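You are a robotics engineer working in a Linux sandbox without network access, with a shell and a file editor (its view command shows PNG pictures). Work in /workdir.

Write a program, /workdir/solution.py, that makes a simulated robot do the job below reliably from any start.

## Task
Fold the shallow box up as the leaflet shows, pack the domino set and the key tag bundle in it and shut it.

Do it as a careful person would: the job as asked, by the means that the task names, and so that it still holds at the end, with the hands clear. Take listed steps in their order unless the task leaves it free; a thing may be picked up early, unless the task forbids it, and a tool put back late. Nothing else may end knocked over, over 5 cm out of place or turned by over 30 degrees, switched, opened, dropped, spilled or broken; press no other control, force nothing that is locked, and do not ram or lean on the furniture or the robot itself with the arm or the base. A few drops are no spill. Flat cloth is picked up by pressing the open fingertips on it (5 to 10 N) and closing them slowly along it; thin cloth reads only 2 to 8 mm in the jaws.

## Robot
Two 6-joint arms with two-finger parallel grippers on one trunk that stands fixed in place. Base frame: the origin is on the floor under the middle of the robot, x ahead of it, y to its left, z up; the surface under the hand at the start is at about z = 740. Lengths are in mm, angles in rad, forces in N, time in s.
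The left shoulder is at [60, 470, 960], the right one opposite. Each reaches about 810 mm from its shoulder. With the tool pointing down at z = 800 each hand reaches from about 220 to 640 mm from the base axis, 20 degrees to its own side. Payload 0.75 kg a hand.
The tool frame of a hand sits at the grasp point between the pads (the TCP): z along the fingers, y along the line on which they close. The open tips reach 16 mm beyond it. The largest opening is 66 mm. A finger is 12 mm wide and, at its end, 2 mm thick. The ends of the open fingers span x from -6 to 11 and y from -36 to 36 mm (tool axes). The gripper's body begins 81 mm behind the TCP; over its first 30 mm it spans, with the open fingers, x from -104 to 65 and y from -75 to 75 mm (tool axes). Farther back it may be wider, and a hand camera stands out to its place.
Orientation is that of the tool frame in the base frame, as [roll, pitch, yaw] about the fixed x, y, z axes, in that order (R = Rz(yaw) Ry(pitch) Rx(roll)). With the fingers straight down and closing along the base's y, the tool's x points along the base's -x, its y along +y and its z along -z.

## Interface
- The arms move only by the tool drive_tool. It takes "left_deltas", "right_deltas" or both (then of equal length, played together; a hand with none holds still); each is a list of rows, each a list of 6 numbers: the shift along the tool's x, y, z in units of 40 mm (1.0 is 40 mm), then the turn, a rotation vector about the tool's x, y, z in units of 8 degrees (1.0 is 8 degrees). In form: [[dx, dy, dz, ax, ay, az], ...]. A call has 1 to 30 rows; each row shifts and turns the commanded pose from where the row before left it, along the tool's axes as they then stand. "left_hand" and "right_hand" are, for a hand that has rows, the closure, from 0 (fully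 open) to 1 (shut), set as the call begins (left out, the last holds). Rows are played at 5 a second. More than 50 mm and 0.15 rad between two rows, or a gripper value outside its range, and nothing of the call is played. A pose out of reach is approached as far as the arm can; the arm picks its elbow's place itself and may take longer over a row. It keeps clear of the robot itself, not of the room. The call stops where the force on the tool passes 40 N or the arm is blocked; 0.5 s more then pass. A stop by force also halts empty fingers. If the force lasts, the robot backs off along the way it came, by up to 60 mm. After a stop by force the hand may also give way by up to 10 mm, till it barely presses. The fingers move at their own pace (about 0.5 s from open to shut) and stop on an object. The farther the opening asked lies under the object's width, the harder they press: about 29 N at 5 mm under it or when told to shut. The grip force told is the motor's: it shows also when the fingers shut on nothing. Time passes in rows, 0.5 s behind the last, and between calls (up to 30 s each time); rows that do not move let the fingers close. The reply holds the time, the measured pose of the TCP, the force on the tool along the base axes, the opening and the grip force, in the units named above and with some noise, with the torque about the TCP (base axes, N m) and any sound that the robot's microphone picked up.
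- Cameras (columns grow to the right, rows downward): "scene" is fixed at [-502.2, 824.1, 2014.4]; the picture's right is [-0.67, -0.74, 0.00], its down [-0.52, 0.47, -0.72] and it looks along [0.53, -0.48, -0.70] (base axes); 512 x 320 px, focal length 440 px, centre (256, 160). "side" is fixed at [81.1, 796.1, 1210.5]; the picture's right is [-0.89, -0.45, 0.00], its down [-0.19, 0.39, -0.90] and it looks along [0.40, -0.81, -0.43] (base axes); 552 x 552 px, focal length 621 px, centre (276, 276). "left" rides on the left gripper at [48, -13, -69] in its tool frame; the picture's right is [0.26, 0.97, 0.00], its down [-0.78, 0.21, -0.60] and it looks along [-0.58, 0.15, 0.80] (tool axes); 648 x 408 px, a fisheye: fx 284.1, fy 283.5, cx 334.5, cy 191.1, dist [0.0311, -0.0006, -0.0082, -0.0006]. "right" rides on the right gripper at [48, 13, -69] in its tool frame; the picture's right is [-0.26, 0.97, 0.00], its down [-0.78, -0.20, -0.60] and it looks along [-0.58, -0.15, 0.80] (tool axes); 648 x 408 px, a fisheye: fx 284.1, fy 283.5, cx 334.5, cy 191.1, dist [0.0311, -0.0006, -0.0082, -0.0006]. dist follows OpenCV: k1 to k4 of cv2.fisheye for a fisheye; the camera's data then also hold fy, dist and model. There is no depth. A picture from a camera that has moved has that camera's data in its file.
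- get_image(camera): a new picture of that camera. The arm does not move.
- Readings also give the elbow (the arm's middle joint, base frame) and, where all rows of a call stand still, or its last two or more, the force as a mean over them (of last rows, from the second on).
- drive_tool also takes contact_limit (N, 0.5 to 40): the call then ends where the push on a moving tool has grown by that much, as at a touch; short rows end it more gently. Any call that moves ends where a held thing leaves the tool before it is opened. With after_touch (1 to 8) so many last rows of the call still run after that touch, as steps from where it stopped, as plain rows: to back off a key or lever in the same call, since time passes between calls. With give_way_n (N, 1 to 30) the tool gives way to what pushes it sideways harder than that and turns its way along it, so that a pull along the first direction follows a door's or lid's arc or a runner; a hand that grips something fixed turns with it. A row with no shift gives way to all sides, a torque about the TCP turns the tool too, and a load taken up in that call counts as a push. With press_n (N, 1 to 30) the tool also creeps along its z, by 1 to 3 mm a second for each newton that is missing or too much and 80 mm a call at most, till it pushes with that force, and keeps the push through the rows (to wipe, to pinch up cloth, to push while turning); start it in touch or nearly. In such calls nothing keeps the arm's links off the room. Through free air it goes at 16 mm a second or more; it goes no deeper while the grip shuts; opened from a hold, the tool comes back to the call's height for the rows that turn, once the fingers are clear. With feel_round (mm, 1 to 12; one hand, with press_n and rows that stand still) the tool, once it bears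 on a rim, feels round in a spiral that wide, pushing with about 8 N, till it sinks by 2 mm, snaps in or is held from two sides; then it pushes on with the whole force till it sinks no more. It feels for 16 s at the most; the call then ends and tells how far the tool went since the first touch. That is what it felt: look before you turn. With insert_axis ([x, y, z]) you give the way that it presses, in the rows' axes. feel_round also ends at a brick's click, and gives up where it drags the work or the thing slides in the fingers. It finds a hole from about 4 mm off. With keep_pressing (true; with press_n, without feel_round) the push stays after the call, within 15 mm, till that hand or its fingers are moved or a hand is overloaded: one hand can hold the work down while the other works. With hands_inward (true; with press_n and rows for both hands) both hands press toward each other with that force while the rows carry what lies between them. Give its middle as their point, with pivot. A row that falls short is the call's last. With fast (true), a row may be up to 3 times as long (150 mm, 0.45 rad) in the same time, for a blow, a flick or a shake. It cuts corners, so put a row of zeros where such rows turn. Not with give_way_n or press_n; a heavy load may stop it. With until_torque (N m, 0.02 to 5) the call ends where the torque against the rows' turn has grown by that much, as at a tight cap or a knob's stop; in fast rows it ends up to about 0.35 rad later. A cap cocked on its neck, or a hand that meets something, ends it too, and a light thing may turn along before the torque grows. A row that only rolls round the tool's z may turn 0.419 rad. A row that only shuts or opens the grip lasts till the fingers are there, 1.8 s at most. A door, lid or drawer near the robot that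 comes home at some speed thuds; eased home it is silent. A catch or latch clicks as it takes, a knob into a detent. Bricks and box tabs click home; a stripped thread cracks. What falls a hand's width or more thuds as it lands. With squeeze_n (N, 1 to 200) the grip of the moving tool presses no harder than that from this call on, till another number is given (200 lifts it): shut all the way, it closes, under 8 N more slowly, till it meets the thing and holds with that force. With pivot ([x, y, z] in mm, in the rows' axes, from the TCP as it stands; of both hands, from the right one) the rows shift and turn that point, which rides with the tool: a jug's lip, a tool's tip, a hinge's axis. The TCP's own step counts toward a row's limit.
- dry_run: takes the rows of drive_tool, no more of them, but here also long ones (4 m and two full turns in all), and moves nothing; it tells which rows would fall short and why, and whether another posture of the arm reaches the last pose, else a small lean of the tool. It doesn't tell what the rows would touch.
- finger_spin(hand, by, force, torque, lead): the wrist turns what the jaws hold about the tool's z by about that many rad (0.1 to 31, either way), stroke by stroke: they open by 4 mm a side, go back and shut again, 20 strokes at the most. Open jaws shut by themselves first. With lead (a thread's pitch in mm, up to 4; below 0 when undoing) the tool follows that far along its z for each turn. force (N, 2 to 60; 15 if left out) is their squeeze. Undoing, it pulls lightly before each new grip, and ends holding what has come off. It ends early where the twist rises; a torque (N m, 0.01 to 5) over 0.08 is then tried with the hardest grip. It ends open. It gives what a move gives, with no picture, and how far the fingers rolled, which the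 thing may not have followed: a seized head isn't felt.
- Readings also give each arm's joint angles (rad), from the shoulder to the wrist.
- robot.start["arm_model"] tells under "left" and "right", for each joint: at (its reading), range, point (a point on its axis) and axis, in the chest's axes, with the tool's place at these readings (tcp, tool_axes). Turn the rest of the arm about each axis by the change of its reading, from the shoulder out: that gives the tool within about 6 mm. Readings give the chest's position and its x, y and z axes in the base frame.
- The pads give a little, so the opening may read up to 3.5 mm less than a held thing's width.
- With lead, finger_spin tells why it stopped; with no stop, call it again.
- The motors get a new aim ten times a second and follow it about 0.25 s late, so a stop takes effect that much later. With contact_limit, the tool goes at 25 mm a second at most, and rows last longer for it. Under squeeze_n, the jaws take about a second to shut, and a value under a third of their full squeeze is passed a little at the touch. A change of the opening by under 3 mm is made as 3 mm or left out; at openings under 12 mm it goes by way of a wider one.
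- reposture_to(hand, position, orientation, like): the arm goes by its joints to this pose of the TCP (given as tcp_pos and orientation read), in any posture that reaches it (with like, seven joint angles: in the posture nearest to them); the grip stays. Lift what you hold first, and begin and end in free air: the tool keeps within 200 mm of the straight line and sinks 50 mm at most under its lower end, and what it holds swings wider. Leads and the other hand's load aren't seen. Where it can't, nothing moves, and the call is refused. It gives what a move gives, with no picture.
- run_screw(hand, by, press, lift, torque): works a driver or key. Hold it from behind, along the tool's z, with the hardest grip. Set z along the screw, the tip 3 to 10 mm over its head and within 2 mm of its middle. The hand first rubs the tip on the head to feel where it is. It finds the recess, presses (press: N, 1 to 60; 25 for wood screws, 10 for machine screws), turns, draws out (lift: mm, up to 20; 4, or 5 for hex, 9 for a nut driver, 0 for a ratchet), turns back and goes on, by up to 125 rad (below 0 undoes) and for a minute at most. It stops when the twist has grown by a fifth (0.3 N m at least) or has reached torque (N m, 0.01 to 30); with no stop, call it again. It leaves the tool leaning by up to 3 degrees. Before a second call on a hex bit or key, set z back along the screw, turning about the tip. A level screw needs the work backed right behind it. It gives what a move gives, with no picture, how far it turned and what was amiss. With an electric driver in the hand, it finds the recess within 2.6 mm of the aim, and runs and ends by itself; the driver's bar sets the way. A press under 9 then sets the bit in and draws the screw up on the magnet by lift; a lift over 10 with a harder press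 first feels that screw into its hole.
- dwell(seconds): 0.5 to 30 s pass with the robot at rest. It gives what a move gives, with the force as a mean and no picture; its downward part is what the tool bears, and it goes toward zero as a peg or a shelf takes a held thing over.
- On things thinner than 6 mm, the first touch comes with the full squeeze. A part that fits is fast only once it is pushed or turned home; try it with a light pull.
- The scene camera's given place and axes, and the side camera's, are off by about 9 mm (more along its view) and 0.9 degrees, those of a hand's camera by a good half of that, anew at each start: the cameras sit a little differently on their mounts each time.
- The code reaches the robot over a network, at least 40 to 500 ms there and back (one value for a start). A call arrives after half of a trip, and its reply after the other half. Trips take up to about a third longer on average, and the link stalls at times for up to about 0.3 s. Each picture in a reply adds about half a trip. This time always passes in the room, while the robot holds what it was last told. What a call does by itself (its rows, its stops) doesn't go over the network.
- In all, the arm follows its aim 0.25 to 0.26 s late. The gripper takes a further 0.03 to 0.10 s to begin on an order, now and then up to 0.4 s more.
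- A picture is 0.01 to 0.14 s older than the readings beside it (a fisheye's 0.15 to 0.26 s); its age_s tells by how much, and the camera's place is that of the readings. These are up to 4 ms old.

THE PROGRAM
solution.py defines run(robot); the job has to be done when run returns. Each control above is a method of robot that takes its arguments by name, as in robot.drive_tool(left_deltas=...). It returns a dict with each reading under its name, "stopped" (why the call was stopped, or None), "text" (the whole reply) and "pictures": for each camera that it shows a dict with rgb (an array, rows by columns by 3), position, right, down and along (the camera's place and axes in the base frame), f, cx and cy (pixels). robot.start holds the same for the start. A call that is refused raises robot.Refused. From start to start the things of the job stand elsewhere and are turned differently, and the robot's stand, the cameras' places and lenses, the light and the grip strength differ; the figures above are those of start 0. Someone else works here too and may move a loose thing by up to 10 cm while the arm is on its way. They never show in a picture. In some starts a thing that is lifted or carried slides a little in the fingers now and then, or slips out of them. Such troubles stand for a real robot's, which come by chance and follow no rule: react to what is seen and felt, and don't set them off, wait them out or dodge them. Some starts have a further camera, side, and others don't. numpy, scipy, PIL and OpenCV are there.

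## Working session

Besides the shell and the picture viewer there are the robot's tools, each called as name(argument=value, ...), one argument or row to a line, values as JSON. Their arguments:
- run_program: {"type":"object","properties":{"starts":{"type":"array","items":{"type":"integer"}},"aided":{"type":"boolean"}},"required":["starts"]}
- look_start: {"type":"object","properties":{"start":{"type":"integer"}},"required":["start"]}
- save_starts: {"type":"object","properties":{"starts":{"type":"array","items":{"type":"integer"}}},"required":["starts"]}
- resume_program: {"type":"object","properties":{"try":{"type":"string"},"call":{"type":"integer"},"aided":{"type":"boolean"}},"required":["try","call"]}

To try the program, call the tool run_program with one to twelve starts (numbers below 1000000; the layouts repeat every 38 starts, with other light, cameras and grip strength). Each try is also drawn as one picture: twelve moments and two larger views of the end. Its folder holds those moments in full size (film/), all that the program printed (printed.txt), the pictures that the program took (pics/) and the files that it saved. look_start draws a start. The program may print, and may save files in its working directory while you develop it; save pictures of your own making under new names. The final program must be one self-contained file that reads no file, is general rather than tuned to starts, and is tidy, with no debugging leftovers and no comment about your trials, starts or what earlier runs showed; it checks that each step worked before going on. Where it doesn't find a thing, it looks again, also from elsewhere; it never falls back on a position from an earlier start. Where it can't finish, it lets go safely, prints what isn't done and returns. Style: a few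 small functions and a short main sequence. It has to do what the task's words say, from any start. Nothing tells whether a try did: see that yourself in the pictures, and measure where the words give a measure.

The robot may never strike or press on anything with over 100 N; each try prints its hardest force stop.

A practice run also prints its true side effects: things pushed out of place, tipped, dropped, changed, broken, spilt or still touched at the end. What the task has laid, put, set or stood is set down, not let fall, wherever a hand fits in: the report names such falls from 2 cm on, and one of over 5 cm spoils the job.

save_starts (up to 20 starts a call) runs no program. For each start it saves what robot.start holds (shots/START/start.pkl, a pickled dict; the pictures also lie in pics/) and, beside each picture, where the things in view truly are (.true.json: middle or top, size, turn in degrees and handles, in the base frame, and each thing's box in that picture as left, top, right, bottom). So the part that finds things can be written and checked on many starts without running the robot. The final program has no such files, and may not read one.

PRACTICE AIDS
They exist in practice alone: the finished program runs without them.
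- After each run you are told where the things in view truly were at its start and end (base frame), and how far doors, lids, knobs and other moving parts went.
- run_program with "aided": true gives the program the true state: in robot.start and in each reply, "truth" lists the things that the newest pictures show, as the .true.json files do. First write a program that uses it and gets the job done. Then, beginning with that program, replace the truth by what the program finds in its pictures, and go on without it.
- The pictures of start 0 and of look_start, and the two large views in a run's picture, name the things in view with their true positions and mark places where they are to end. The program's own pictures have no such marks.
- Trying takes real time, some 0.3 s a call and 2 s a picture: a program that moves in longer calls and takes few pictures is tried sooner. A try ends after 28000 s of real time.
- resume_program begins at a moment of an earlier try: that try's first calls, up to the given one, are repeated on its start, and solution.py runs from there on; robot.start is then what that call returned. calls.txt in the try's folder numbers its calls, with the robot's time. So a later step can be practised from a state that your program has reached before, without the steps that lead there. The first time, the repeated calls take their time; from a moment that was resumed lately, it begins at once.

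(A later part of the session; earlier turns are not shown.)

```bash
cd /workdir; sed -n 420,445p src/skills.py; cat src/core.py
```

```text
    back.go(box.way(box.local(back.where()) + vec(0, 10, 20)), *map(box.way, ((0, 105, 70), (0, 100, 32), (0, 85, 32))))
    back.go(box.way((0, 84, 32), F=-1.8 * V))
    inward = 5
    front.go(cup(20, 75, inward=1), cup(19, 92, inward=3), cup(18, 106, inward=inward), step=3, hold=1)
    for _ in range(6):
        short = box.local(back.where())[1] - 83.1 + box.local(cup(18, 106).p)[1] - box.local(front.where())[1]
        dbg(f'push {short:.1f}', front, back)
        if short < 1.2:
            break
        inward += 1.5 * short
        front.go(cup(18, 106, inward=inward), step=3, hold=1)
    front.go(cup(14, 106, inward=inward), cup(11, 105, inward=inward), step=3, hold=1)
    dbg('in', front, back)
    back.go(box.way((0, 84, 32), F=-0.5 * V))
    front.go(box.way(LID.point(124, 170, 1.5), None, upper, -0.5 * Z), step=4)
    dbg('free', front, back)
    for force in (1, 2, 3, 4, 5.5, 7, 9):
        front.go(box.way(LID.point(124, 180, 1.5), F=-force * Z), step=4, hold=1)
        dbg(f'press {force}', front)
        if box.local(front.where())[2] < 52.5:
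            break
    rig.wait(8)
    back.go(box.way((0, 95, 35)), box.way((0, 200, 150)))
    front.go(box.way(LID.point(124, 180, 8)), box.way((0, -60, 120)))
"""Fold a mailer box up from its flat blank, pack two things in it and shut it.

Lengths are in mm, angles in degrees (joints in rad), forces in N. The box's frame has u across it, v towards
the lid and z up from the table. All is planned with the lid on the robot's left; where it lies on the right,
the world is mirrored and the hands swap roles.
"""
from collections import namedtuple
from contextlib import suppress
from itertools import product

import cv2
import numpy as np
from scipy.spatial.transform import Rotation

TABLE = 740.0
U, V, Z = np.eye(3)


class Failed(Exception):
    """A step did not work."""


def check(condition, trouble):
    if not condition:
        raise Failed(trouble)


# ---------------------------------------------------------------- geometry

def vec(*values):
    return np.array(values, float)


def turn(axis, degrees=1.0):
    return cv2.Rodrigues(np.radians(degrees) * np.asarray(axis, float))[0]


def rotvec(R):
    return Rotation.from_matrix(R).as_rotvec()


def unit(v):
    return v / np.maximum(np.linalg.norm(v, axis=-1, keepdims=True), 1e-9)


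def tool(yaw=0, tilt=0, towards=0):
    """Fingers down, closing along v turned by yaw, then tilted to point towards a heading."""
    return turn(turn(Z, towards) @ -V, tilt) @ turn(Z, yaw) @ np.diag([-1.0, 1.0, -1.0])


def tip(y=0.0):
    """A fingertip in tool axes, y from the middle of the jaws."""
    return vec(2.5, y, 16)


def finger(R, direction, width):
    """Of a hand's two fingertips, the one that lies towards a direction."""
    return tip(np.sign(R[:, 1] @ direction) * width / 2)


# The point `at` of the tool goes to p with orientation R and pushes with F. None keeps the last R or at.
Way = namedtuple('Way', 'p R at F')


class Frame:
    """A place on the table, on a floor that lies on it or, pitched about its u, on the raised lid."""

    def __init__(self, x=0.0, y=0.0, yaw=0.0, floor=0.0, pitch=0.0):
        self.pose, self.height, self.pitch = vec(x, y, yaw), TABLE + floor, pitch

    @classmethod
    def through(cls, point, place, yaw, pitch=0.0):
        """The frame with a yaw and pitch that has one of its points at a place."""
        x, y, z = place - cls(yaw=yaw, pitch=pitch).axes @ point
        return cls(x, y, yaw, z - TABLE, pitch)

    @property
    def axes(self):
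        return turn(Z, self.pose[2]) @ turn(U, self.pitch)

    def world(self, p):
        return np.asarray(p, float) @ self.axes.T + [*self.pose[:2], self.height]

    def local(self, p):
        return (p - vec(*self.pose[:2], self.height)) @ self.axes

    def way(self, p, R=None, at=None, F=(0, 0, 0)):
        return Way(self.world(p), None if R is None else self.axes @ R, at, self.axes @ F)


# ---------------------------------------------------------------- arms

UPPER_ARM, FOREARM, HAND, ELBOW_BEND = 305.9, 300.0, 199.8, 0.1974
LOWEST, HIGHEST = vec(-3.05, -1.81, 0.035, -3.05, -1.83, -3.05), vec(3.05, 1.22, 3.1, 3.05, 2.19, 3.05)
STIFFNESS = vec(46, 300, 280, 25, 200, 15) * 1000      # N mm per rad
FRICTION = vec(2.6, 12.8, 6.5, 3.5, 3.8, 2) / 1000     # rad that a joint trails its command
FLANGE = np.array([[0, 0, 1.0], [0, 1, 0], [-1, 0, 0]])
OPEN = 66


def spin(axis, rad):
    return cv2.Rodrigues(rad * axis)[0]


class Arm:
    """One arm. It plans in true joint angles and makes up for their offsets, sag, friction and give."""

    def __init__(self, rig, side):
        self.rig, self.side = rig, side
        self.name = 'left' if side * rig.mirror[1] > 0 else 'right'
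        self.shoulder = vec(60, 470 * side, 960)
        self.errors = np.zeros(15)      # joint offsets, the camera's shift and turn on its mount, the shoulder's shift
        start, M = rig.robot.start, rig.mirror
        R = Rotation.from_euler('xyz', start[self.name + '_orientation']).as_matrix()
        camera = start['pictures'][self.name]
        self.mount = (M * ((np.array(camera['position']) - start[self.name + '_tcp_pos']) @ R),
                      M[:, None] * (R.T @ np.array([camera['right'], camera['down'], camera['along']]).T))
        self.at = tip()
        self.resync()
        self.sent = self.holding(self.aim)

    def chain(self, q):
        """The tool's position and orientation, and a point on each joint's axis with its direction."""
        s, R = -self.side, spin(Z, -self.side * q[0])
        elbow = self.shoulder + R @ spin(V, q[1] + ELBOW_BEND) @ Z * UPPER_ARM
        fore = R @ spin(V, q[1] + q[2] - np.pi / 2) @ spin(U, s * q[3])
        wrist, hand = elbow + fore[:, 0] * FOREARM, fore @ spin(V, q[4]) @ spin(U, s * q[5])
        axes = [s * Z, R[:, 1], R[:, 1], s * fore[:, 0], fore[:, 1], s * hand[:, 0]]
        points = [self.shoulder, self.shoulder, elbow, wrist, wrist, wrist]
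        return wrist + hand[:, 0] * HAND, hand @ FLANGE, np.array(points), np.array(axes)

    def solve(self, p, R):
        """The joint angles for a tool pose, or None."""
        s, w = -self.side, p - R[:, 2] * HAND - self.shoulder - self.errors[12:]
        d = np.linalg.norm(w)
        if not 150 < d < UPPER_ARM + FOREARM - 2:
            return None
        q0 = s * np.arctan2(w[1], w[0])
        q1 = np.arccos(w[2] / d) - np.arccos((UPPER_ARM ** 2 + d * d - FOREARM ** 2) / (2 * UPPER_ARM * d)) - ELBOW_BEND
        q2 = np.arccos((d * d - UPPER_ARM ** 2 - FOREARM ** 2) / (2 * UPPER_ARM * FOREARM)) + ELBOW_BEND
        M = (spin(Z, s * q0) @ spin(V, q1 + q2 - np.pi / 2)).T @ R @ FLANGE.T
        q = vec(q0, q1, q2, s * np.arctan2(M[1, 0], -M[2, 0]), np.arccos(np.clip(M[0, 0], -1, 1)),
                s * np.arctan2(M[0, 1], M[0, 2]))
        return q if np.all((LOWEST < q - self.offsets) & (q - self.offsets < HIGHEST)) else None

    def sag(self, q):
        """What the command must exceed the joint angles by to carry the arm's weight."""
        _, R, points, axes = self.chain(q)
        masses = [(0.75, points[3] + R[:, 2] * 90), (0.7, points[2:4].mean(0)), (0.8, points[1:3].mean(0))]
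        shoulder, elbow = (sum(m * np.cross(p - points[j], Z) @ axes[j] for m, p in masses[:4 - j]) for j in (1, 2))
        return vec(0, 31.4 * shoulder, 21.6 * elbow, 0, 0, 0) / 1e6

    @property
    def other(self):
        return self.rig.arms[self.side < 0]

    @property
    def offsets(self):
        return np.radians(self.errors[:6])

    @property
    def joints(self):
        return np.delete(self.rig.reading[self.name + '_joint angles'], 2)

    @property
    def width(self):
        return self.rig.reading[self.name + '_width']

    @property
    def force(self):
        return self.rig.mirror * self.rig.reading[self.name + '_force']

    @property
    def torque(self):
        return 1000 * self.rig.axial * self.rig.reading[self.name + '_ft_torque']

    def target(self, at=None):
        return self.goal[0] + self.goal[1] @ (self.at if at is None else at)

    def where(self, at=None):
        p, R = self.chain(self.joints + self.offsets)[:2]
        return p + R @ (self.at if at is None else at) + self.errors[12:]

    def camera(self, joints):
        p, R = self.chain(joints + self.offsets)[:2]
        return p + R @ (self.mount[0] + self.errors[6:9]) + self.errors[12:], R @ turn(self.errors[9:12]) @ self.mount[1]

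    def resync(self, q=None):
        """Plan on from the joint angles q, else from where the arm stands."""
        self.aim = self.joints + self.offsets if q is None else q
        p, R = self.chain(self.aim)[:2]
        self.goal, self.push, self.slack = (p + self.errors[12:], R), np.zeros(3), np.zeros(6)

    def holding(self, q):
        """The commanded pose that keeps the arm at the joint angles q."""
        return self.chain(q - self.offsets + self.sag(q))[:2]

    def reaches(self, way):
        p = way.p - way.R @ way.at
        return all(self.solve(p + margin * unit(p - self.shoulder), way.R) is not None for margin in (0, 12))

    def jump(self, way):
        """Go through free air by the joints."""
        q, M = self.solve(way.p - way.R @ way.at, way.R), self.rig.mirror
        check(q is not None, f'the {self.name} hand cannot reach {way.p.round()}')
        p, R = self.holding(q)
        angles = Rotation.from_matrix(M[:, None] * R * M).as_euler('xyz')
        stop = self.rig.call('reposture_to', hand=self.name, position=(M * p).tolist(), orientation=angles.tolist(),
                             like=np.insert(q - self.offsets, 2, 0).tolist())
        check(not stop, stop)
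        self.at, self.sent = way.at, (p, R)
        self.resync(q)

    def command(self, point, R, push):
        """The pose to send so that the tool's point comes there and pushes that hard."""
        q = self.solve(point - R @ self.at, R)
        check(q is not None and abs(q - self.aim).max() < 0.8, f'the {self.name} hand cannot reach {point.round()}')
        _, _, points, axes = self.chain(q)
        aim = q + np.cross(axes, point - points) @ push / STIFFNESS
        self.slack, self.aim = np.clip(self.slack + (aim - self.aim) / 0.002, -1, 1), aim
        return self.chain(aim - self.offsets + self.sag(q) + self.slack * FRICTION)[:2]

    def go(self, *ways, grip=None, squeeze=None, step=30, swing=6, hold=0):
        """Go straight from way to way, by at most step mm and swing degrees a row, then rest for hold rows."""
        poses = []
        for way in ways:
            (p, R), self.at = self.goal, self.at if way.at is None else way.at
            start, twist = p + R @ self.at, np.zeros(3) if way.R is None else rotvec(R.T @ way.R)
            n = int(max(np.linalg.norm(way.p - start) / step, np.degrees(np.linalg.norm(twist)) / swing) * 0.999) + 1
            poses += [self.command(start + f * (way.p - start), R @ spin(twist, f), self.push + f * (way.F - self.push))
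                      for f in np.arange(1, n + 1) / n]
            R = R @ spin(twist, 1)
            self.goal, self.push = (way.p - R @ self.at, R), way.F
        options = {} if grip is None else {self.name + '_hand': float(np.clip(1 - grip / OPEN, 0, 1))}
        if squeeze:
            options['squeeze_n'] = squeeze
        poses = poses or [self.sent]
        self.play(poses + poses[-1:] * hold, options)

    def play(self, poses, options):
        """Send poses as rows. Card that slips off the fingers stops a call; then both arms take up their aims again."""
        while poses:
            rows, done, M, A, other = [], [], self.rig.mirror, self.rig.axial, self.other.sent
            for (p0, R0), (p1, R1) in zip([self.sent] + poses, poses):
                shift, twist = (p1 - p0) @ R0, rotvec(R0.T @ R1)
                n = int(max(np.linalg.norm(shift) / 48, np.linalg.norm(twist) / 0.145)) + 1
                if len(rows) + n > 30:
                    break
                rows += [[*M * (shift @ spin(twist, i / n)) / 40 / n, *A * np.degrees(twist) / 8 / n] for i in range(n)]
                done.append(len(rows))
            stop = self.rig.call('drive_tool', **{self.name + '_deltas': np.array(rows).tolist()}, **options)
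            if not stop:
                self.sent, poses = poses[len(done) - 1], poses[len(done):]
                continue
            check('left the tool' in stop, stop)
            poses = poses[min(np.searchsorted(done, int(stop.split()[3])), len(done) - 1):]
            self.other.play([other], {})

    def bear(self, F):
        """Push with F from where the fingertip has come to rest, so that no error of place adds to the force."""
        self.go(Way(self.where(), None, None, F), hold=1)

    def press(self, way, force):
        """Feel down for the card at a way's point and bear on it."""
        self.go(way._replace(p=way.p + 10 * Z))
        for height in range(4, -13, -2):
            self.go(way._replace(p=way.p + height * Z))
            if self.force[2] > 12 or self.where()[2] > self.target()[2] + 5:
                return self.bear(-force * Z)
        raise Failed('the card is not where it was expected')

    def lower(self, way, distance):
        """Feel down the last stretch to a way's point. Tells how far over it the hand comes to rest."""
        for above in range(distance, -1, -4):
            self.go(way._replace(p=way.p + above * Z))
            if self.force[2] > 9 and self.where()[2] > self.target()[2] + 2.5:
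                break
        return self.where()[2] - way.p[2]

    def rise(self, height):
        """Ease off and go straight up to a height over the table."""
        p = self.target()
        if p[2] < TABLE + height - 1 or self.push.any():
            self.go(*(Way(vec(*p[:2], z), None, None, np.zeros(3)) for z in (p[2], max(p[2], TABLE + height))))

    def hover(self, way, grip, height=90):
        """Go over a way's point through free air, and set the jaws there."""
        self.rise(min(height, 110))
        self.jump(Way(vec(*way.p[:2], TABLE + height), way.R, way.at, np.zeros(3)))
        self.go(grip=grip, squeeze=200)


class Rig:
    """The robot, seen as it is or in a mirror. One arm works at the box's front and one at its back."""

    def __init__(self, robot):
        self.robot, self.reading, self.clicks = robot, robot.start, 0
        self.edge, self.views = 380, []      # x of the table's front edge, and the pictures that map the table
        self.things = {}                     # where the things to be packed were last seen
        self.face(1)

    def face(self, sign):
        self.mirror, self.axial = vec(1, sign, 1), vec(sign, 1, sign)
        self.front, self.back = self.arms = Arm(self, -1), Arm(self, 1)

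    def over_table(self, points):
        """Which points lie over the part of the table that is worked on."""
        return (points[..., 0] > self.edge + 4) & (points[..., 0] < 610) & (abs(points[..., 1]) < 480)

    def call(self, control, **arguments):
        try:
            self.reading = getattr(self.robot, control)(**arguments)
        except self.robot.Refused as refusal:
            return f'refused: {refusal}'
        self.clicks += sum(line.count('click') for line in self.reading['text'].split('\n') if line.startswith('heard'))
        for arm in self.arms if self.reading['stopped'] else ():
            arm.sent = arm.holding(arm.joints + arm.offsets)
        return self.reading['stopped']

    def wait(self, seconds):
        self.call('dwell', seconds=seconds)
```

resume_program(
  try="108_start2041",
  call=771,
  aided=true,
)

```text
start 2041: the program ran to its end; ended at 1355 s after 266 calls; force stops 0; side effects: flat box front is still touched; flat box inner is still touched; flat box lid is still touched; flat box flap is still touched; picture: runs/111_start2041/film.png
truly, at the start (base frame, mm): shallow box middle [467.0, -60.0, 741.0], turned 20.0 degrees; domino set middle [580.0, -374.0, 753.0], turned 11.0 degrees; shallow box inside top [467.0, -59.0, 743.0], turned 20.0 degrees; key tag bundle middle [419.0, 309.0, 752.0], turned 116.0 degrees; shallow box left front ear middle [409.0, -196.0, 741.0], turned to -0.0 degrees (shut 90.0, open 0.0); shallow box left lid wing middle [308.0, 106.0, 741.0], turned to 0.0 degrees (shut 90.0, open 0.0); shallow box lid middle [395.0, 135.0, 741.0], turned to 0.0 degrees (shut 90.0, open 0.0); shallow box left side middle [372.0, -96.0, 741.0], turned to -0.0 degrees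 (shut 90.0, open 0.0); shallow box lid flap middle [361.0, 226.0, 741.0], turned to 0.0 degrees (shut 90.0, open 0.0); shallow box left back ear middle [335.0, 4.0, 741.0], turned to 0.0 degrees (shut 90.0, open 0.0); shallow box back wall middle [430.0, 40.0, 741.0], turned to -0.0 degrees (shut 90.0, open 0.0); shallow box front wall middle [504.0, -161.0, 741.0], turned to -0.0 degrees (shut 90.0, open 0.0); shallow box wall top middle [514.0, -187.0, 741.0], turned to -0.0 degrees (shut 90.0, open 0.0); shallow box inner wall middle [524.0, -213.0, 741.0], turned to 0.0 degrees (shut 90.0, open 0.0); shallow box right lid wing middle [479.0, 170.0, 741.0], turned to 0.0 degrees (shut 90.0, open 0.0); shallow box right back ear middle [525.0, 74.0, 741.0], turned to 0.0 degrees (shut 90.0, open 0.0)
truly, at the end (base frame, mm): shallow box middle [408.0, -86.0, 742.0], turned -1.0 degrees; domino set middle [580.0, -374.0, 753.0], turned 11.0 degrees; shallow box inside top [408.0, -84.0, 743.0], turned -1.0 degrees; key tag bundle middle [447.0, 427.0, 752.0], turned 180.0 degrees; shallow box wall top middle [406.0, -164.0, 792.0], turned to 88.0 degrees (shut 90.0, open 0.0); shallow box inner wall middle [406.0, -161.0, 767.0], turned to 92.6 degrees (shut 90.0, open 0.0); shallow box front wall middle [406.0, -168.0, 767.0], turned to 89.6 degrees (shut 90.0, open 0.0); shallow box lid flap middle [412.0, 63.0, 942.0], turned to 68.2 degrees (shut 90.0, open 0.0); shallow box left front ear middle [359.0, -163.0, 767.0], turned to 89.6 degrees (shut 90.0, open 0.0); shallow box lid middle [412.0, 46.0, 858.0], turned to -1.7 degrees (shut 90.0, open 0.0); shallow box left lid wing middle [339.0, 32.0, 869.0], turned to 87.7 degrees (shut 90.0, open 0.0);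 shallow box right lid wing middle [481.0, 28.0, 869.0], turned to 96.7 degrees (shut 90.0, open 0.0); shallow box right side middle [484.0, -88.0, 767.0], turned to 90.7 degrees (shut 90.0, open 0.0); shallow box left side middle [332.0, -84.0, 767.0], turned to 90.0 degrees (shut 90.0, open 0.0); shallow box right back ear middle [459.0, -15.0, 766.0], turned to 102.3 degrees (shut 90.0, open 0.0); shallow box left back ear middle [361.0, -12.0, 767.0], turned to 102.4 degrees (shut 90.0, open 0.0)
truly, parts that move: shallow box left front ear turns from 90 (shut) to 0 (open) degrees: -0 at the start, -0 to 89.6 on the way, 89.6 at the end; shallow box left lid wing turns from 90 (shut) to 0 (open) degrees: 0 at the start, 0 to 157.4 on the way, 87.7 at the end; shallow box lid turns from 90 (shut) to 0 (open) degrees: 0 at the start, -1.8 to 12.6 on the way, -1.7 at the end; shallow box left side turns from 90 (shut) to 0 (open) degrees: -0 at the start, -0 to 90 on the way, 90 at the end; shallow box lid flap turns from 90 (shut) to 0 (open) degrees: 0 at the start, 0 to 109.7 on the way, 68.2 at the end; shallow box left back ear turns from 90 (shut) to 0 (open) degrees: 0 at the start, 0 to 102.8 on the way, 102.4 at the end; shallow box back wall turns from 90 (shut) to 0 (open) degrees: -0 at the start, -0.1 to 77.2 on the way, 67.6 at the end; shallow box front wall turns from 90 (shut) to 0 (open) degrees: -0 at the start, -0 to 90.5 on the way, 89.6 at the end
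FAILED 1036 the lid is not between the fingers
1037 failed r[2,-78,27] e[2,0,1] F[1,-1,15] w8 l[1,169,153] e[1,4,-2] F[-2,4,0] w30  
real 899
```

```bash
cd /workdir; cut -c1-200 runs/111_start2041/out.txt | head -150
```

```text
776 at [400.9 -84.6 0.9] | d[-0.1 0.4 0.2] FW89 IW90 LBE103 LF26 LLW32 LS90 RBE103 RLW27 RS91 WT89
781 clamp r[1,-78,26] e[1,0,0] F[1,1,7] w8  
787 under l[1,288,6] e[1,1,1] F[-1,2,2] w66  LF31 lid2
789 scooped l[1,167,155] e[1,2,0] F[0,2,-1] w66  BW51 LF27 lid13
791 pinched l[1,168,156] e[1,3,0] F[-1,3,0] w2  BW66 LF8 lid7
794 upright! l[2,107,175] e[0,1,0] F[-2,2,-1] w2 d[-0.1 0.4 0.2] BW75
802 w29 felt 11 e[1,-3,1] m[-2,2,0] h[-2,1,0]  BW67 LF11 lid10
805 w34 felt 20 e[0,-3,4] m[-1,4,-3] h[1,2,-1]  RLW36
808 w49 felt 28 e[3,-3,0] m[-3,7,-3] h[-1,2,0]  RLW44
811 w63 felt 42 e[5,-2,0] m[-7,8,-3] h[-3,2,2]  RLW53
814 w63 felt 45 e[4,-2,2] m[-10,10,-4] h[-3,3,2]  RLW55
817 w77 felt 61 e[4,-3,2] m[-13,12,-6] h[-3,3,2]  RLW70
820 w91 felt 100 e[-10,-1,1] m[-6,12,-6] h[2,4,-2]  RLW104
823 w91 felt 100 e[-9,5,-1] m[0,9,-6] h[5,5,-3]  
826 w91 felt 96 e[-7,4,-1] m[5,7,-5] h[6,6,-5]  RLW101
829 w91 felt 89 e[-3,4,-1] m[8,4,-4] h[6,5,-5]  RLW97
832 w105 felt 91 e[5,-2,-2] m[4,5,-2] h[3,6,-2]  LF9 RLW100
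835 w105 felt 97 e[2,-1,-3] m[2,6,0] h[2,6,-1]  RLW103
838 w119 felt 111 e[4,-2,-1] m[-1,7,0] h[-1,6,1]  RLW115
841 w134 felt 121 e[7,-1,1] m[-5,7,-1] h[-2,5,2]  RLW121 lid8
844 w134 felt 131 e[2,0,-1] m[-7,7,0] h[-2,5,3]  RLW131
847 w148 felt 147 e[3,0,-1] m[-9,7,0] h[-4,6,4]  RLW146
850 w162 felt 159 e[2,0,1] m[-10,7,0] h[-4,6,4]  RLW159
852 held  RLW162
855 w145 felt 159 e[-6,1,-6] m[-6,6,4] h[-4,6,4]  RLW158
858 w145 felt 154 e[-5,0,-2] m[-2,7,5] h[-3,6,3]  RLW154
861 w145 felt 150 e[-7,1,1] m[3,6,5] h[0,6,1]  RLW150
864 w145 felt 144 e[0,-2,1] m[3,7,4] h[0,7,1]  RLW144
867 w128 felt 127 e[-1,-5,2] m[4,11,2] h[1,8,0]  RLW128
870 w112 felt 107 e[0,2,1] m[3,9,1] h[1,8,0]  RLW109
873 w90 felt 76 e[4,3,4] m[1,7,-2] h[1,6,-1]  RLW97
876 w90 felt 80 e[1,3,-1] m[0,5,-1] h[1,6,-1]  
878 done! l[2,125,177] e[1,1,6] F[0,1,0] w2 d[-2.1 -2.6 -0.8] 
LET GO
889 let go! d[-0.1 95.4 -0.8] BW29 LF19 lid-1
893 at [403.1 -179.6 1.9] back=30 lid=-1 flap=18 w+=98 | d[2.1 0.4 0.1] LFE90
w16 F[-2,-9,19] e[-1,0] 914 at [404 -83.8 -1] | d[1 0.1 0.3] BW27
919 clamp r[0,-79,26] e[0,-1,0] F[0,0,7] w8  
925 under l[0,275,74] e[0,1,-1] F[-2,1,1] w66  
927 scooped l[1,166,156] e[1,1,0] F[-2,3,0] w66  BW59 lid4
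929 pinched l[1,166,156] e[1,1,0] F[-2,3,-1] w2  BW69 LF8
932 upright! l[1,106,174] e[0,0,-1] F[-2,3,0] w2 d[-0 0.1 0.3] BW77
940 w25 felt 7 e[0,-4,1] m[0,2,-1] h[0,1,0]  BW68 LF11 lid9
943 w30 felt 10 e[2,-4,-1] m[-1,4,-1] h[-1,1,0]  LLW39
946 w45 felt 26 e[1,-1,-1] m[-2,5,0] h[-2,1,0]  LLW46
949 w60 felt 38 e[-2,1,-2] m[-1,4,2] h[-2,1,1]  LLW53
952 w74 felt 55 e[-4,1,0] m[2,4,2] h[-2,2,1]  LLW64
955 w89 felt 74 e[-3,-1,1] m[4,4,1] h[0,4,0]  LLW81
958 w103 felt 99 e[0,-1,0] m[4,5,1] h[0,4,0]  LLW102
961 w118 felt 118 e[1,0,0] m[3,5,1] h[-1,4,0]  LLW117
964 w133 felt 133 e[-1,-1,-1] m[4,6,2] h[0,4,1]  LLW128
967 w147 felt 146 e[-1,1,0] m[5,5,2] h[0,5,1]  LLW140
970 w162 felt 156 e[-5,0,1] m[8,6,1] h[3,6,-1]  LLW147
973 w162 felt 160 e[0,-1,2] m[8,6,0] h[4,6,-2]  LF9 LLW154
975 held  LLW157
978 w145 felt 147 e[5,-1,1] m[4,7,-1] h[3,7,-1]  LLW143
981 w128 felt 132 e[3,-1,1] m[2,8,-1] h[2,8,0]  LLW127
984 w112 felt 111 e[2,-1,1] m[1,9,-2] h[2,8,-1]  LLW110
987 w90 felt 83 e[1,0,0] m[0,9,-2] h[3,8,-2]  LLW88
989 done! l[3,126,178] e[2,3,7] F[-1,2,0] w2 d[-4 -5.9 0.3] 
994 clamp r[1,-77,28] e[1,1,2] F[0,1,6] w9  BW66 IW92
1000 flap l[1,201,189] e[1,2,1] F[-2,2,0] w2  BW55 LF2 lid3
1003 twisted! l[1,279,23] e[1,0,0] F[-1,2,2] w2 d[-2 -1.9 -0.7] BW2 LF110 lid-1
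1012 at [405.8 -81.5 -0.7] back=3 lid=-1 flap=66 w-=98 | d[-0.2 0.4 -0.4] LF64
AGAIN
1026 clamp r[2,-77,27] e[2,1,1] F[1,0,7] w8  BW4
1032 under l[0,287,6] e[0,0,0] F[-1,0,1] w66  
1034 scooped l[-1,165,155] e[-1,0,-1] F[-2,3,-1] w66  BW56 lid7
1036 pinched l[1,169,153] e[1,4,-2] F[-2,4,0] w30  BW68 LF68 lid-2
FAILED 1036 the lid is not between the fingers
1037 failed r[2,-78,27] e[2,0,1] F[1,-1,15] w8 l[1,169,153] e[1,4,-2] F[-2,4,0] w30  
real 899
```

```bash
cd /workdir; cat src/look.py; cat src/dev.py
```

```text
# ---------------------------------------------------------------- finding things

WORLD, GRASP = Frame(), tool(0, 10)
LYING = [0, 1, 2], [0, 2, 1]      # a thing's length, width and height when it lies flat and on its side


def rest(*arms):
    """Take hands out of the way, the upper one first, each high over its own end of the table."""
    for arm in sorted(arms, key=lambda arm: -arm.target()[2]):
        way = WORLD.way((310, 400 * arm.side, 250), tool(), tip())
        if np.linalg.norm(arm.target(way.at) - way.p) > 1:
            arm.rise(120)
            try:
                arm.jump(way)
            except Failed:      # the other hand is too near for a move by the joints
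                arm.go(Way(arm.target() + 100 * unit(way.p - arm.target()), None, None, np.zeros(3)))
                arm.jump(way)


def vantage(arm, target, R, distance):
    """The hand's place from which its camera sees a point clear of the fingers."""
    return Way(target - R @ (distance * vec(-0.3, 0.1 * arm.side, 0.95)), R, arm.mount[0], np.zeros(3))


def look_from(arm, way):
    arm.jump(way)
    return View.take(arm)


def find_blank(rig):
    """Find the blank roughly, and mirror the world if its lid lies on the right."""
    for arm in rig.arms:
        arm.go(grip=0, squeeze=200)
        rest(arm)
    for side, y in ((0, -40), (1, 40), (0, -200), (1, 200)):
        arm, box = rig.arms[side], Box(450, 0, 0)
        view = look_from(arm, WORLD.way((290, y, 290), tool(), tip()))
        rest(arm)
        view.search(box, 400, 180)
        if align(view, box):
            if abs(box.pose[2]) > 90:
                rig.face(-rig.mirror[1])
                box.pose = vec(box.pose[0], -box.pose[1], (-box.pose[2]) % 360 - 180)
            return box
    raise Failed('the blank was not found')


def survey(rig):
    """Calibrate both arms and their cameras on the flat blank, and map the table."""
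    postures = ((0, 0, 0), (0, 35, -90), (-80, 0, 0), (-80, 35, 90), (0, 35, 90), (40, 40, 20), (90, 35, 0),
                (90, 0, 0), (90, 25, 180), (165, 20, 0))
    for distance in (250, 280, 230):
        box, matches, rig.views = find_blank(rig), [], []
        for arm in rig.arms:
            s, target = -arm.side, box.world((0, 70 + 160 * arm.side, 0))
            target[0] = np.clip(target[0], 400, 440)
            ways = [vantage(arm, target, tool(s * yaw, tilt, s * towards), distance) for yaw, tilt, towards in postures]
            views = [look_from(arm, way) for way in ways if arm.reaches(way)]
            matches += filter(None, (align(view, box) for view in views))
            rest(arm)
            rig.views += [*views, View.take(arm)]
        if matches:
            calibrate(rig, box, matches)
            matches = [(view, *match[:2]) for view in rig.views if len((match := view.match(box, 6))[1]) > 30]
        if all(sum(view.arm is arm for view, _, _ in matches) >= 6 for arm in rig.arms):
            if calibrate(rig, box, matches).max() < 1.2:
                rig.edge = ROOM.points()[(table_map(rig).sum(1) > 60).argmax(), 0, 0]
                for arm in rig.arms:
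                    arm.resync()
                return box
    raise Failed('the cameras could not be calibrated on the blank')


def table_map(rig):
    return np.any([view.sample(view.table, ROOM.points()) > 0.9 for view in rig.views], 0)


def locate(arm, box):
    """Measure where the box lies, and how far the creases that have been worked are folded."""
    pose, before = box.pose, box.angles
    lid_up = max(before['back'], box.expected.get('back', 0)) > 15
    v, clearance = (-50, 0) if arm is arm.rig.front else (235, 110 * lid_up)
    for u, shift, z in ((-60, 0, 140), (-70, 40, 220), (-30, -30, 180)):
        arm.hover(box.way((u, v + shift * arm.side, 0), tool(), tip()), OPEN, z + clearance)
        view = View.take(arm)
        for moved in (False, True):
            box.pose, box.angles = pose.copy(), dict(before)
            if moved:
                view.search(box, 130, 40)
            view.scan(box)
            if view.fit(box):
                box.expected = {}
                return
        box.pose, box.angles = pose, before
    raise Failed('the box was not found as expected')


def arm_for(rig, place):
    return rig.arms[int(place.pose[1] > 0)]


def grasp_tool(arm, place):
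    """The hand's orientation for taking a thing across its width, leaning outward if the thing lies far off."""
    heading = np.degrees(np.arctan2(*(place.world(0 * Z) - arm.shoulder)[1::-1])) - place.pose[2]
    choices = [turn(turn(Z, heading) @ -V, tilt) @ GRASP for tilt in range(0, 41, 4)]
    return next((R for R in choices if all(arm.reaches(place.way(z * Z, R, tip())) for z in (12, 110))), choices[-1])


def look_down(arm, place, distance):
    """Look at a place between the open fingers."""
    R = grasp_tool(arm, place)
    p = 26 * Z - R @ vec(-0.3 * distance, 0, distance)
    arm.hover(place.way(p, R, tip()), OPEN, p[2])
    return View.take(arm)


def close_in(rig, box, name, place, distances):
    """Look at a place and follow the thing that shows there until it lies whole under the hand."""
    arm = arm_for(rig, place)
    with suppress(Failed):
        for distance in distances:
            last, (u, v, _) = place, box.local(place.world(0 * Z))
            view, floor = look_down(arm, place, distance), CARD * (abs(u) < 110 and -80 < v < 285)
            found = [view.find(name, THINGS[name][order], floor) for order in LYING]
            place, whole = max(found, key=lambda result: result[1])
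            if not place or arm_for(rig, place) is not arm:
                break
            if whole and distance < 200 and np.linalg.norm((place.pose - last.pose)[:2]) < 25:
                return place
    rest(arm)
    return None


def find_thing(rig, box, name):
    """Look for a thing where it was last seen, then all over the table. The hand ends up over it."""
    spots = [Frame(x, y * side) for x, y in ((460, 380), (600, 330), (580, 500), (430, 180)) for side in (-1, 1)]
    for spot in filter(None, [rig.things.get(name), *spots]):
        if place := close_in(rig, box, name, spot, (210, 90, 90, 130, 90)[spot not in spots:]):
            rig.things[name] = place
            return place
    raise Failed(f'the {name} was not found')



# ================================================================ DEV HARNESS (not in the final program)
import os, pickle, time, traceback
np.set_printoptions(suppress=True, linewidth=220, formatter={'float': lambda v: f'{v:.1f}'.rstrip('0').rstrip('.')})
I = lambda v: str(np.round(v).astype(int).tolist()).replace(' ', '')
AB = lambda n: ''.join(w[0] for w in n.split()[2:]).upper() if n != 'shallow box lid' else 'lid'
import builtins
def print(*a): 
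    with open('out.txt', 'a') as f: builtins.print(*a, file=f)
class Spy:
    def __init__(s, robot): s.r = robot; s.start = robot.start; s.Refused = robot.Refused; s.log = []; s.n = 0; s.truth = robot.start.get('truth'); s.rig = None
    def __getattr__(s, name):
        def f(**k):
            s.n += 1
            try: r = getattr(s.r, name)(**k)
            except s.r.Refused as e: print(s.n, 'REFUSED', name, str(e)[:150]); s.n -= 1; raise
            e = dict(n=s.n, f=name, r={a: b for a, b in r.items() if a not in ('arm_model', 'pictures')})
            if name == 'get_image':
                e['pic'] = r['pictures'][k['camera']]; e['cam'] = k['camera']; s.truth = r.get('truth')
            else:
                if r['stopped']: print(s.n, 'STOP', r['stopped'][8:70])
                for l in r['text'].split('\n'):
                    if 'out of reach' in l: print(s.n, 'SHORT', l[:5], l[-70:])
                    if l.startswith('heard'): print(s.n, l)
            if s.rig: e['arms'] = {a.name: dict(goal=a.goal, at=a.at, push=a.push, errors=a.errors, side=a.side, sent=a.sent, slack=a.slack, aim=a.aim) for a in s.rig.arms}
            if STATE.get('box'): e['box'] = (STATE['box'].pose.copy(), dict(STATE['box'].angles))
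            s.log.append(e); return r
        return f
STATE = {}
def truth_text(short=False):
    spy = STATE['spy']; T = spy.truth
    if not T: return ''
    m = spy.rig.mirror[1]; b = [t for t in T if t['name'] == 'shallow box']; out = ''
    if b and STATE.get('box'):
        p = vec(b[0]['centre'][0], b[0]['centre'][1] * m, b[0]['yaw'] if m > 0 else 180 - b[0]['yaw']); d = STATE['box'].pose - p; d[2] = (d[2] + 180) % 360 - 180
        out = f"d{d - STATE.setdefault('bias', d)}" if not short else ''
    seen = STATE.setdefault('seen', {}); new = {AB(t['name']): round(t['now']) for t in T if 'now' in t}
    new = {k: v for k, v in sorted(new.items()) if abs(v - seen.get(k, 0)) > 1.5}; seen.update(new)
    return out + ' ' + ' '.join(f'{k}{v}' for k, v in new.items())
def trace(t):
    with open('out.txt', 'a') as f: f.write(t + ' ')
def dbg(tag, *arms, cam=None):
    spy = STATE.get('spy')
    if not spy: return
    spy.get_image(camera=cam or ('side' if 'side' in spy.start0['pictures'] else 'scene')); spy.log[-1]['tag'] = tag; box = STATE.get('box') or Box()
    print(spy.n, tag, *[f"{a.name[0]}{I(box.local(a.where()))} e{I(box.local(a.where()) - box.local(a.goal[0] + a.goal[1] @ a.at))} F{I(a.force @ box.axes)} w{a.width:.0f}" for a in arms], truth_text(not tag.endswith('!')))
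SN = lambda n: n if isinstance(n, str) else ''.join(w[0] for w in n[0].split()) + '+-'[n[1] < 0]
_locate, _calibrate = locate, calibrate
def locate(arm, box):
    STATE['box'] = box; expect = box.expected
    try: _locate(arm, box)
    finally:
        if 'spy' in STATE and (expect or np.abs(box.pose - STATE.get('last', 0)).max() > 2): STATE['last'] = box.pose.copy(); print(STATE['spy'].n, 'at', box.pose, *[f'{SN(n)}={box.angles[n]:.0f}' for n in expect], '|', truth_text())
def calibrate(rig, box, matches):
    e = _calibrate(rig, box, matches); STATE['box'] = box
    print('cal', len(matches), 'of', len(rig.views) - 2, 'miss', round(np.median(e), 2), round(e.max(), 2), box.pose, rig.front.errors[:6], rig.back.errors[:6]); return e
def save_state(i, rig, box, spy):
    arms = [{k: v for k, v in a.__dict__.items() if k != 'rig'} for a in rig.arms]
    views = [(v.arm.side, v.joints, v.lens) for v in rig.views] if i <= 1 else []
    rest = {k: v for k, v in rig.__dict__.items() if k not in ('robot', 'front', 'back', 'arms', 'views', 'things')}
    pickle.dump(dict(i=i, arms=arms, views=views, rig=rest, things={k: (*v.pose, v.height - TABLE) for k, v in rig.things.items()}, box=box.__dict__, bias=STATE.get('bias', 0), start0=spy.start0), open(f'state{spy.n}.pkl', 'wb'))
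def load_state(d, n, spy):
    S = pickle.load(open(f'/workdir/runs/{d}/state{n}.pkl', 'rb')); spy.start = spy.start0 = S['start0']; spy.n = n; rig = Rig(spy); rig.__dict__.update(S['rig'])
    for a, v in zip(rig.arms, S['arms']): a.__dict__.update(v)
    rig.views = [View(rig.arms[int(s > 0)], j, l) for s, j, l in S['views']]; rig.things = {k: Frame(*v) for k, v in S['things'].items()}
    box = STATE['box'] = Box(); box.__dict__.update(S['box']); STATE['bias'] = S['bias']; return S['i'], rig, box
def which(prefix, now):
    if not isinstance(prefix, str): return prefix
    import glob; best = []
    for f in glob.glob(f'/workdir/runs/{prefix}_start*/state*.pkl'):
        r = pickle.load(open(f, 'rb'))['rig']['reading']
        best.append((sum(abs(np.subtract(r[k], now[k])).sum() for k in ('left_joint angles', 'right_joint angles')) + abs(r['t'] - now['t']) / 300, f.split('/')[-2], int(f.split('state')[-1][:-4])))
    print('resume', min(best)); return min(best)[1:]
def run(robot):
    spy = STATE['spy'] = Spy(robot); spy.start0 = robot.start; first, box = 0, None
    if DEV.get('resume'): first, rig, box = load_state(*which(DEV['resume'], robot.start), spy)
    else: rig = Rig(spy)
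    spy.rig = rig; t0 = time.time()
    try:
        if box is None: box = attempt(rig, survey, tries=2); print('edge', rig.edge, 'flip', rig.mirror[1]); truth_text()
        if DEV.get('exp'): experiment(rig, box); return
        for i, (_, step, *a) in list(enumerate(STEPS))[first:]:
            save_state(i, rig, box, spy)
            if i == DEV.get('stop'): break
            if i in DEV.get('skip', ()): continue
            print('==', i, step.__name__, *map(SN, [x if not isinstance(x, int) else str(x) for x in a]), spy.n); attempt(rig, step, box, *a, tries=DEV.get('tries', 3))
        else: rest(*rig.arms); print('ALL DONE')
    except Failed as e: print('FAILED', spy.n, e); dbg('failed', *rig.arms) if STATE.get('box') else 0
    except Exception: print(traceback.format_exc()[-700:])
    finally: pickle.dump(dict(log=spy.log, start=spy.start0, mirror=rig.mirror), open('log.pkl', 'wb')); print('real', round(time.time() - t0)); builtins.print(''.join(open('out.txt').readlines()[-3:])[-250:])
```

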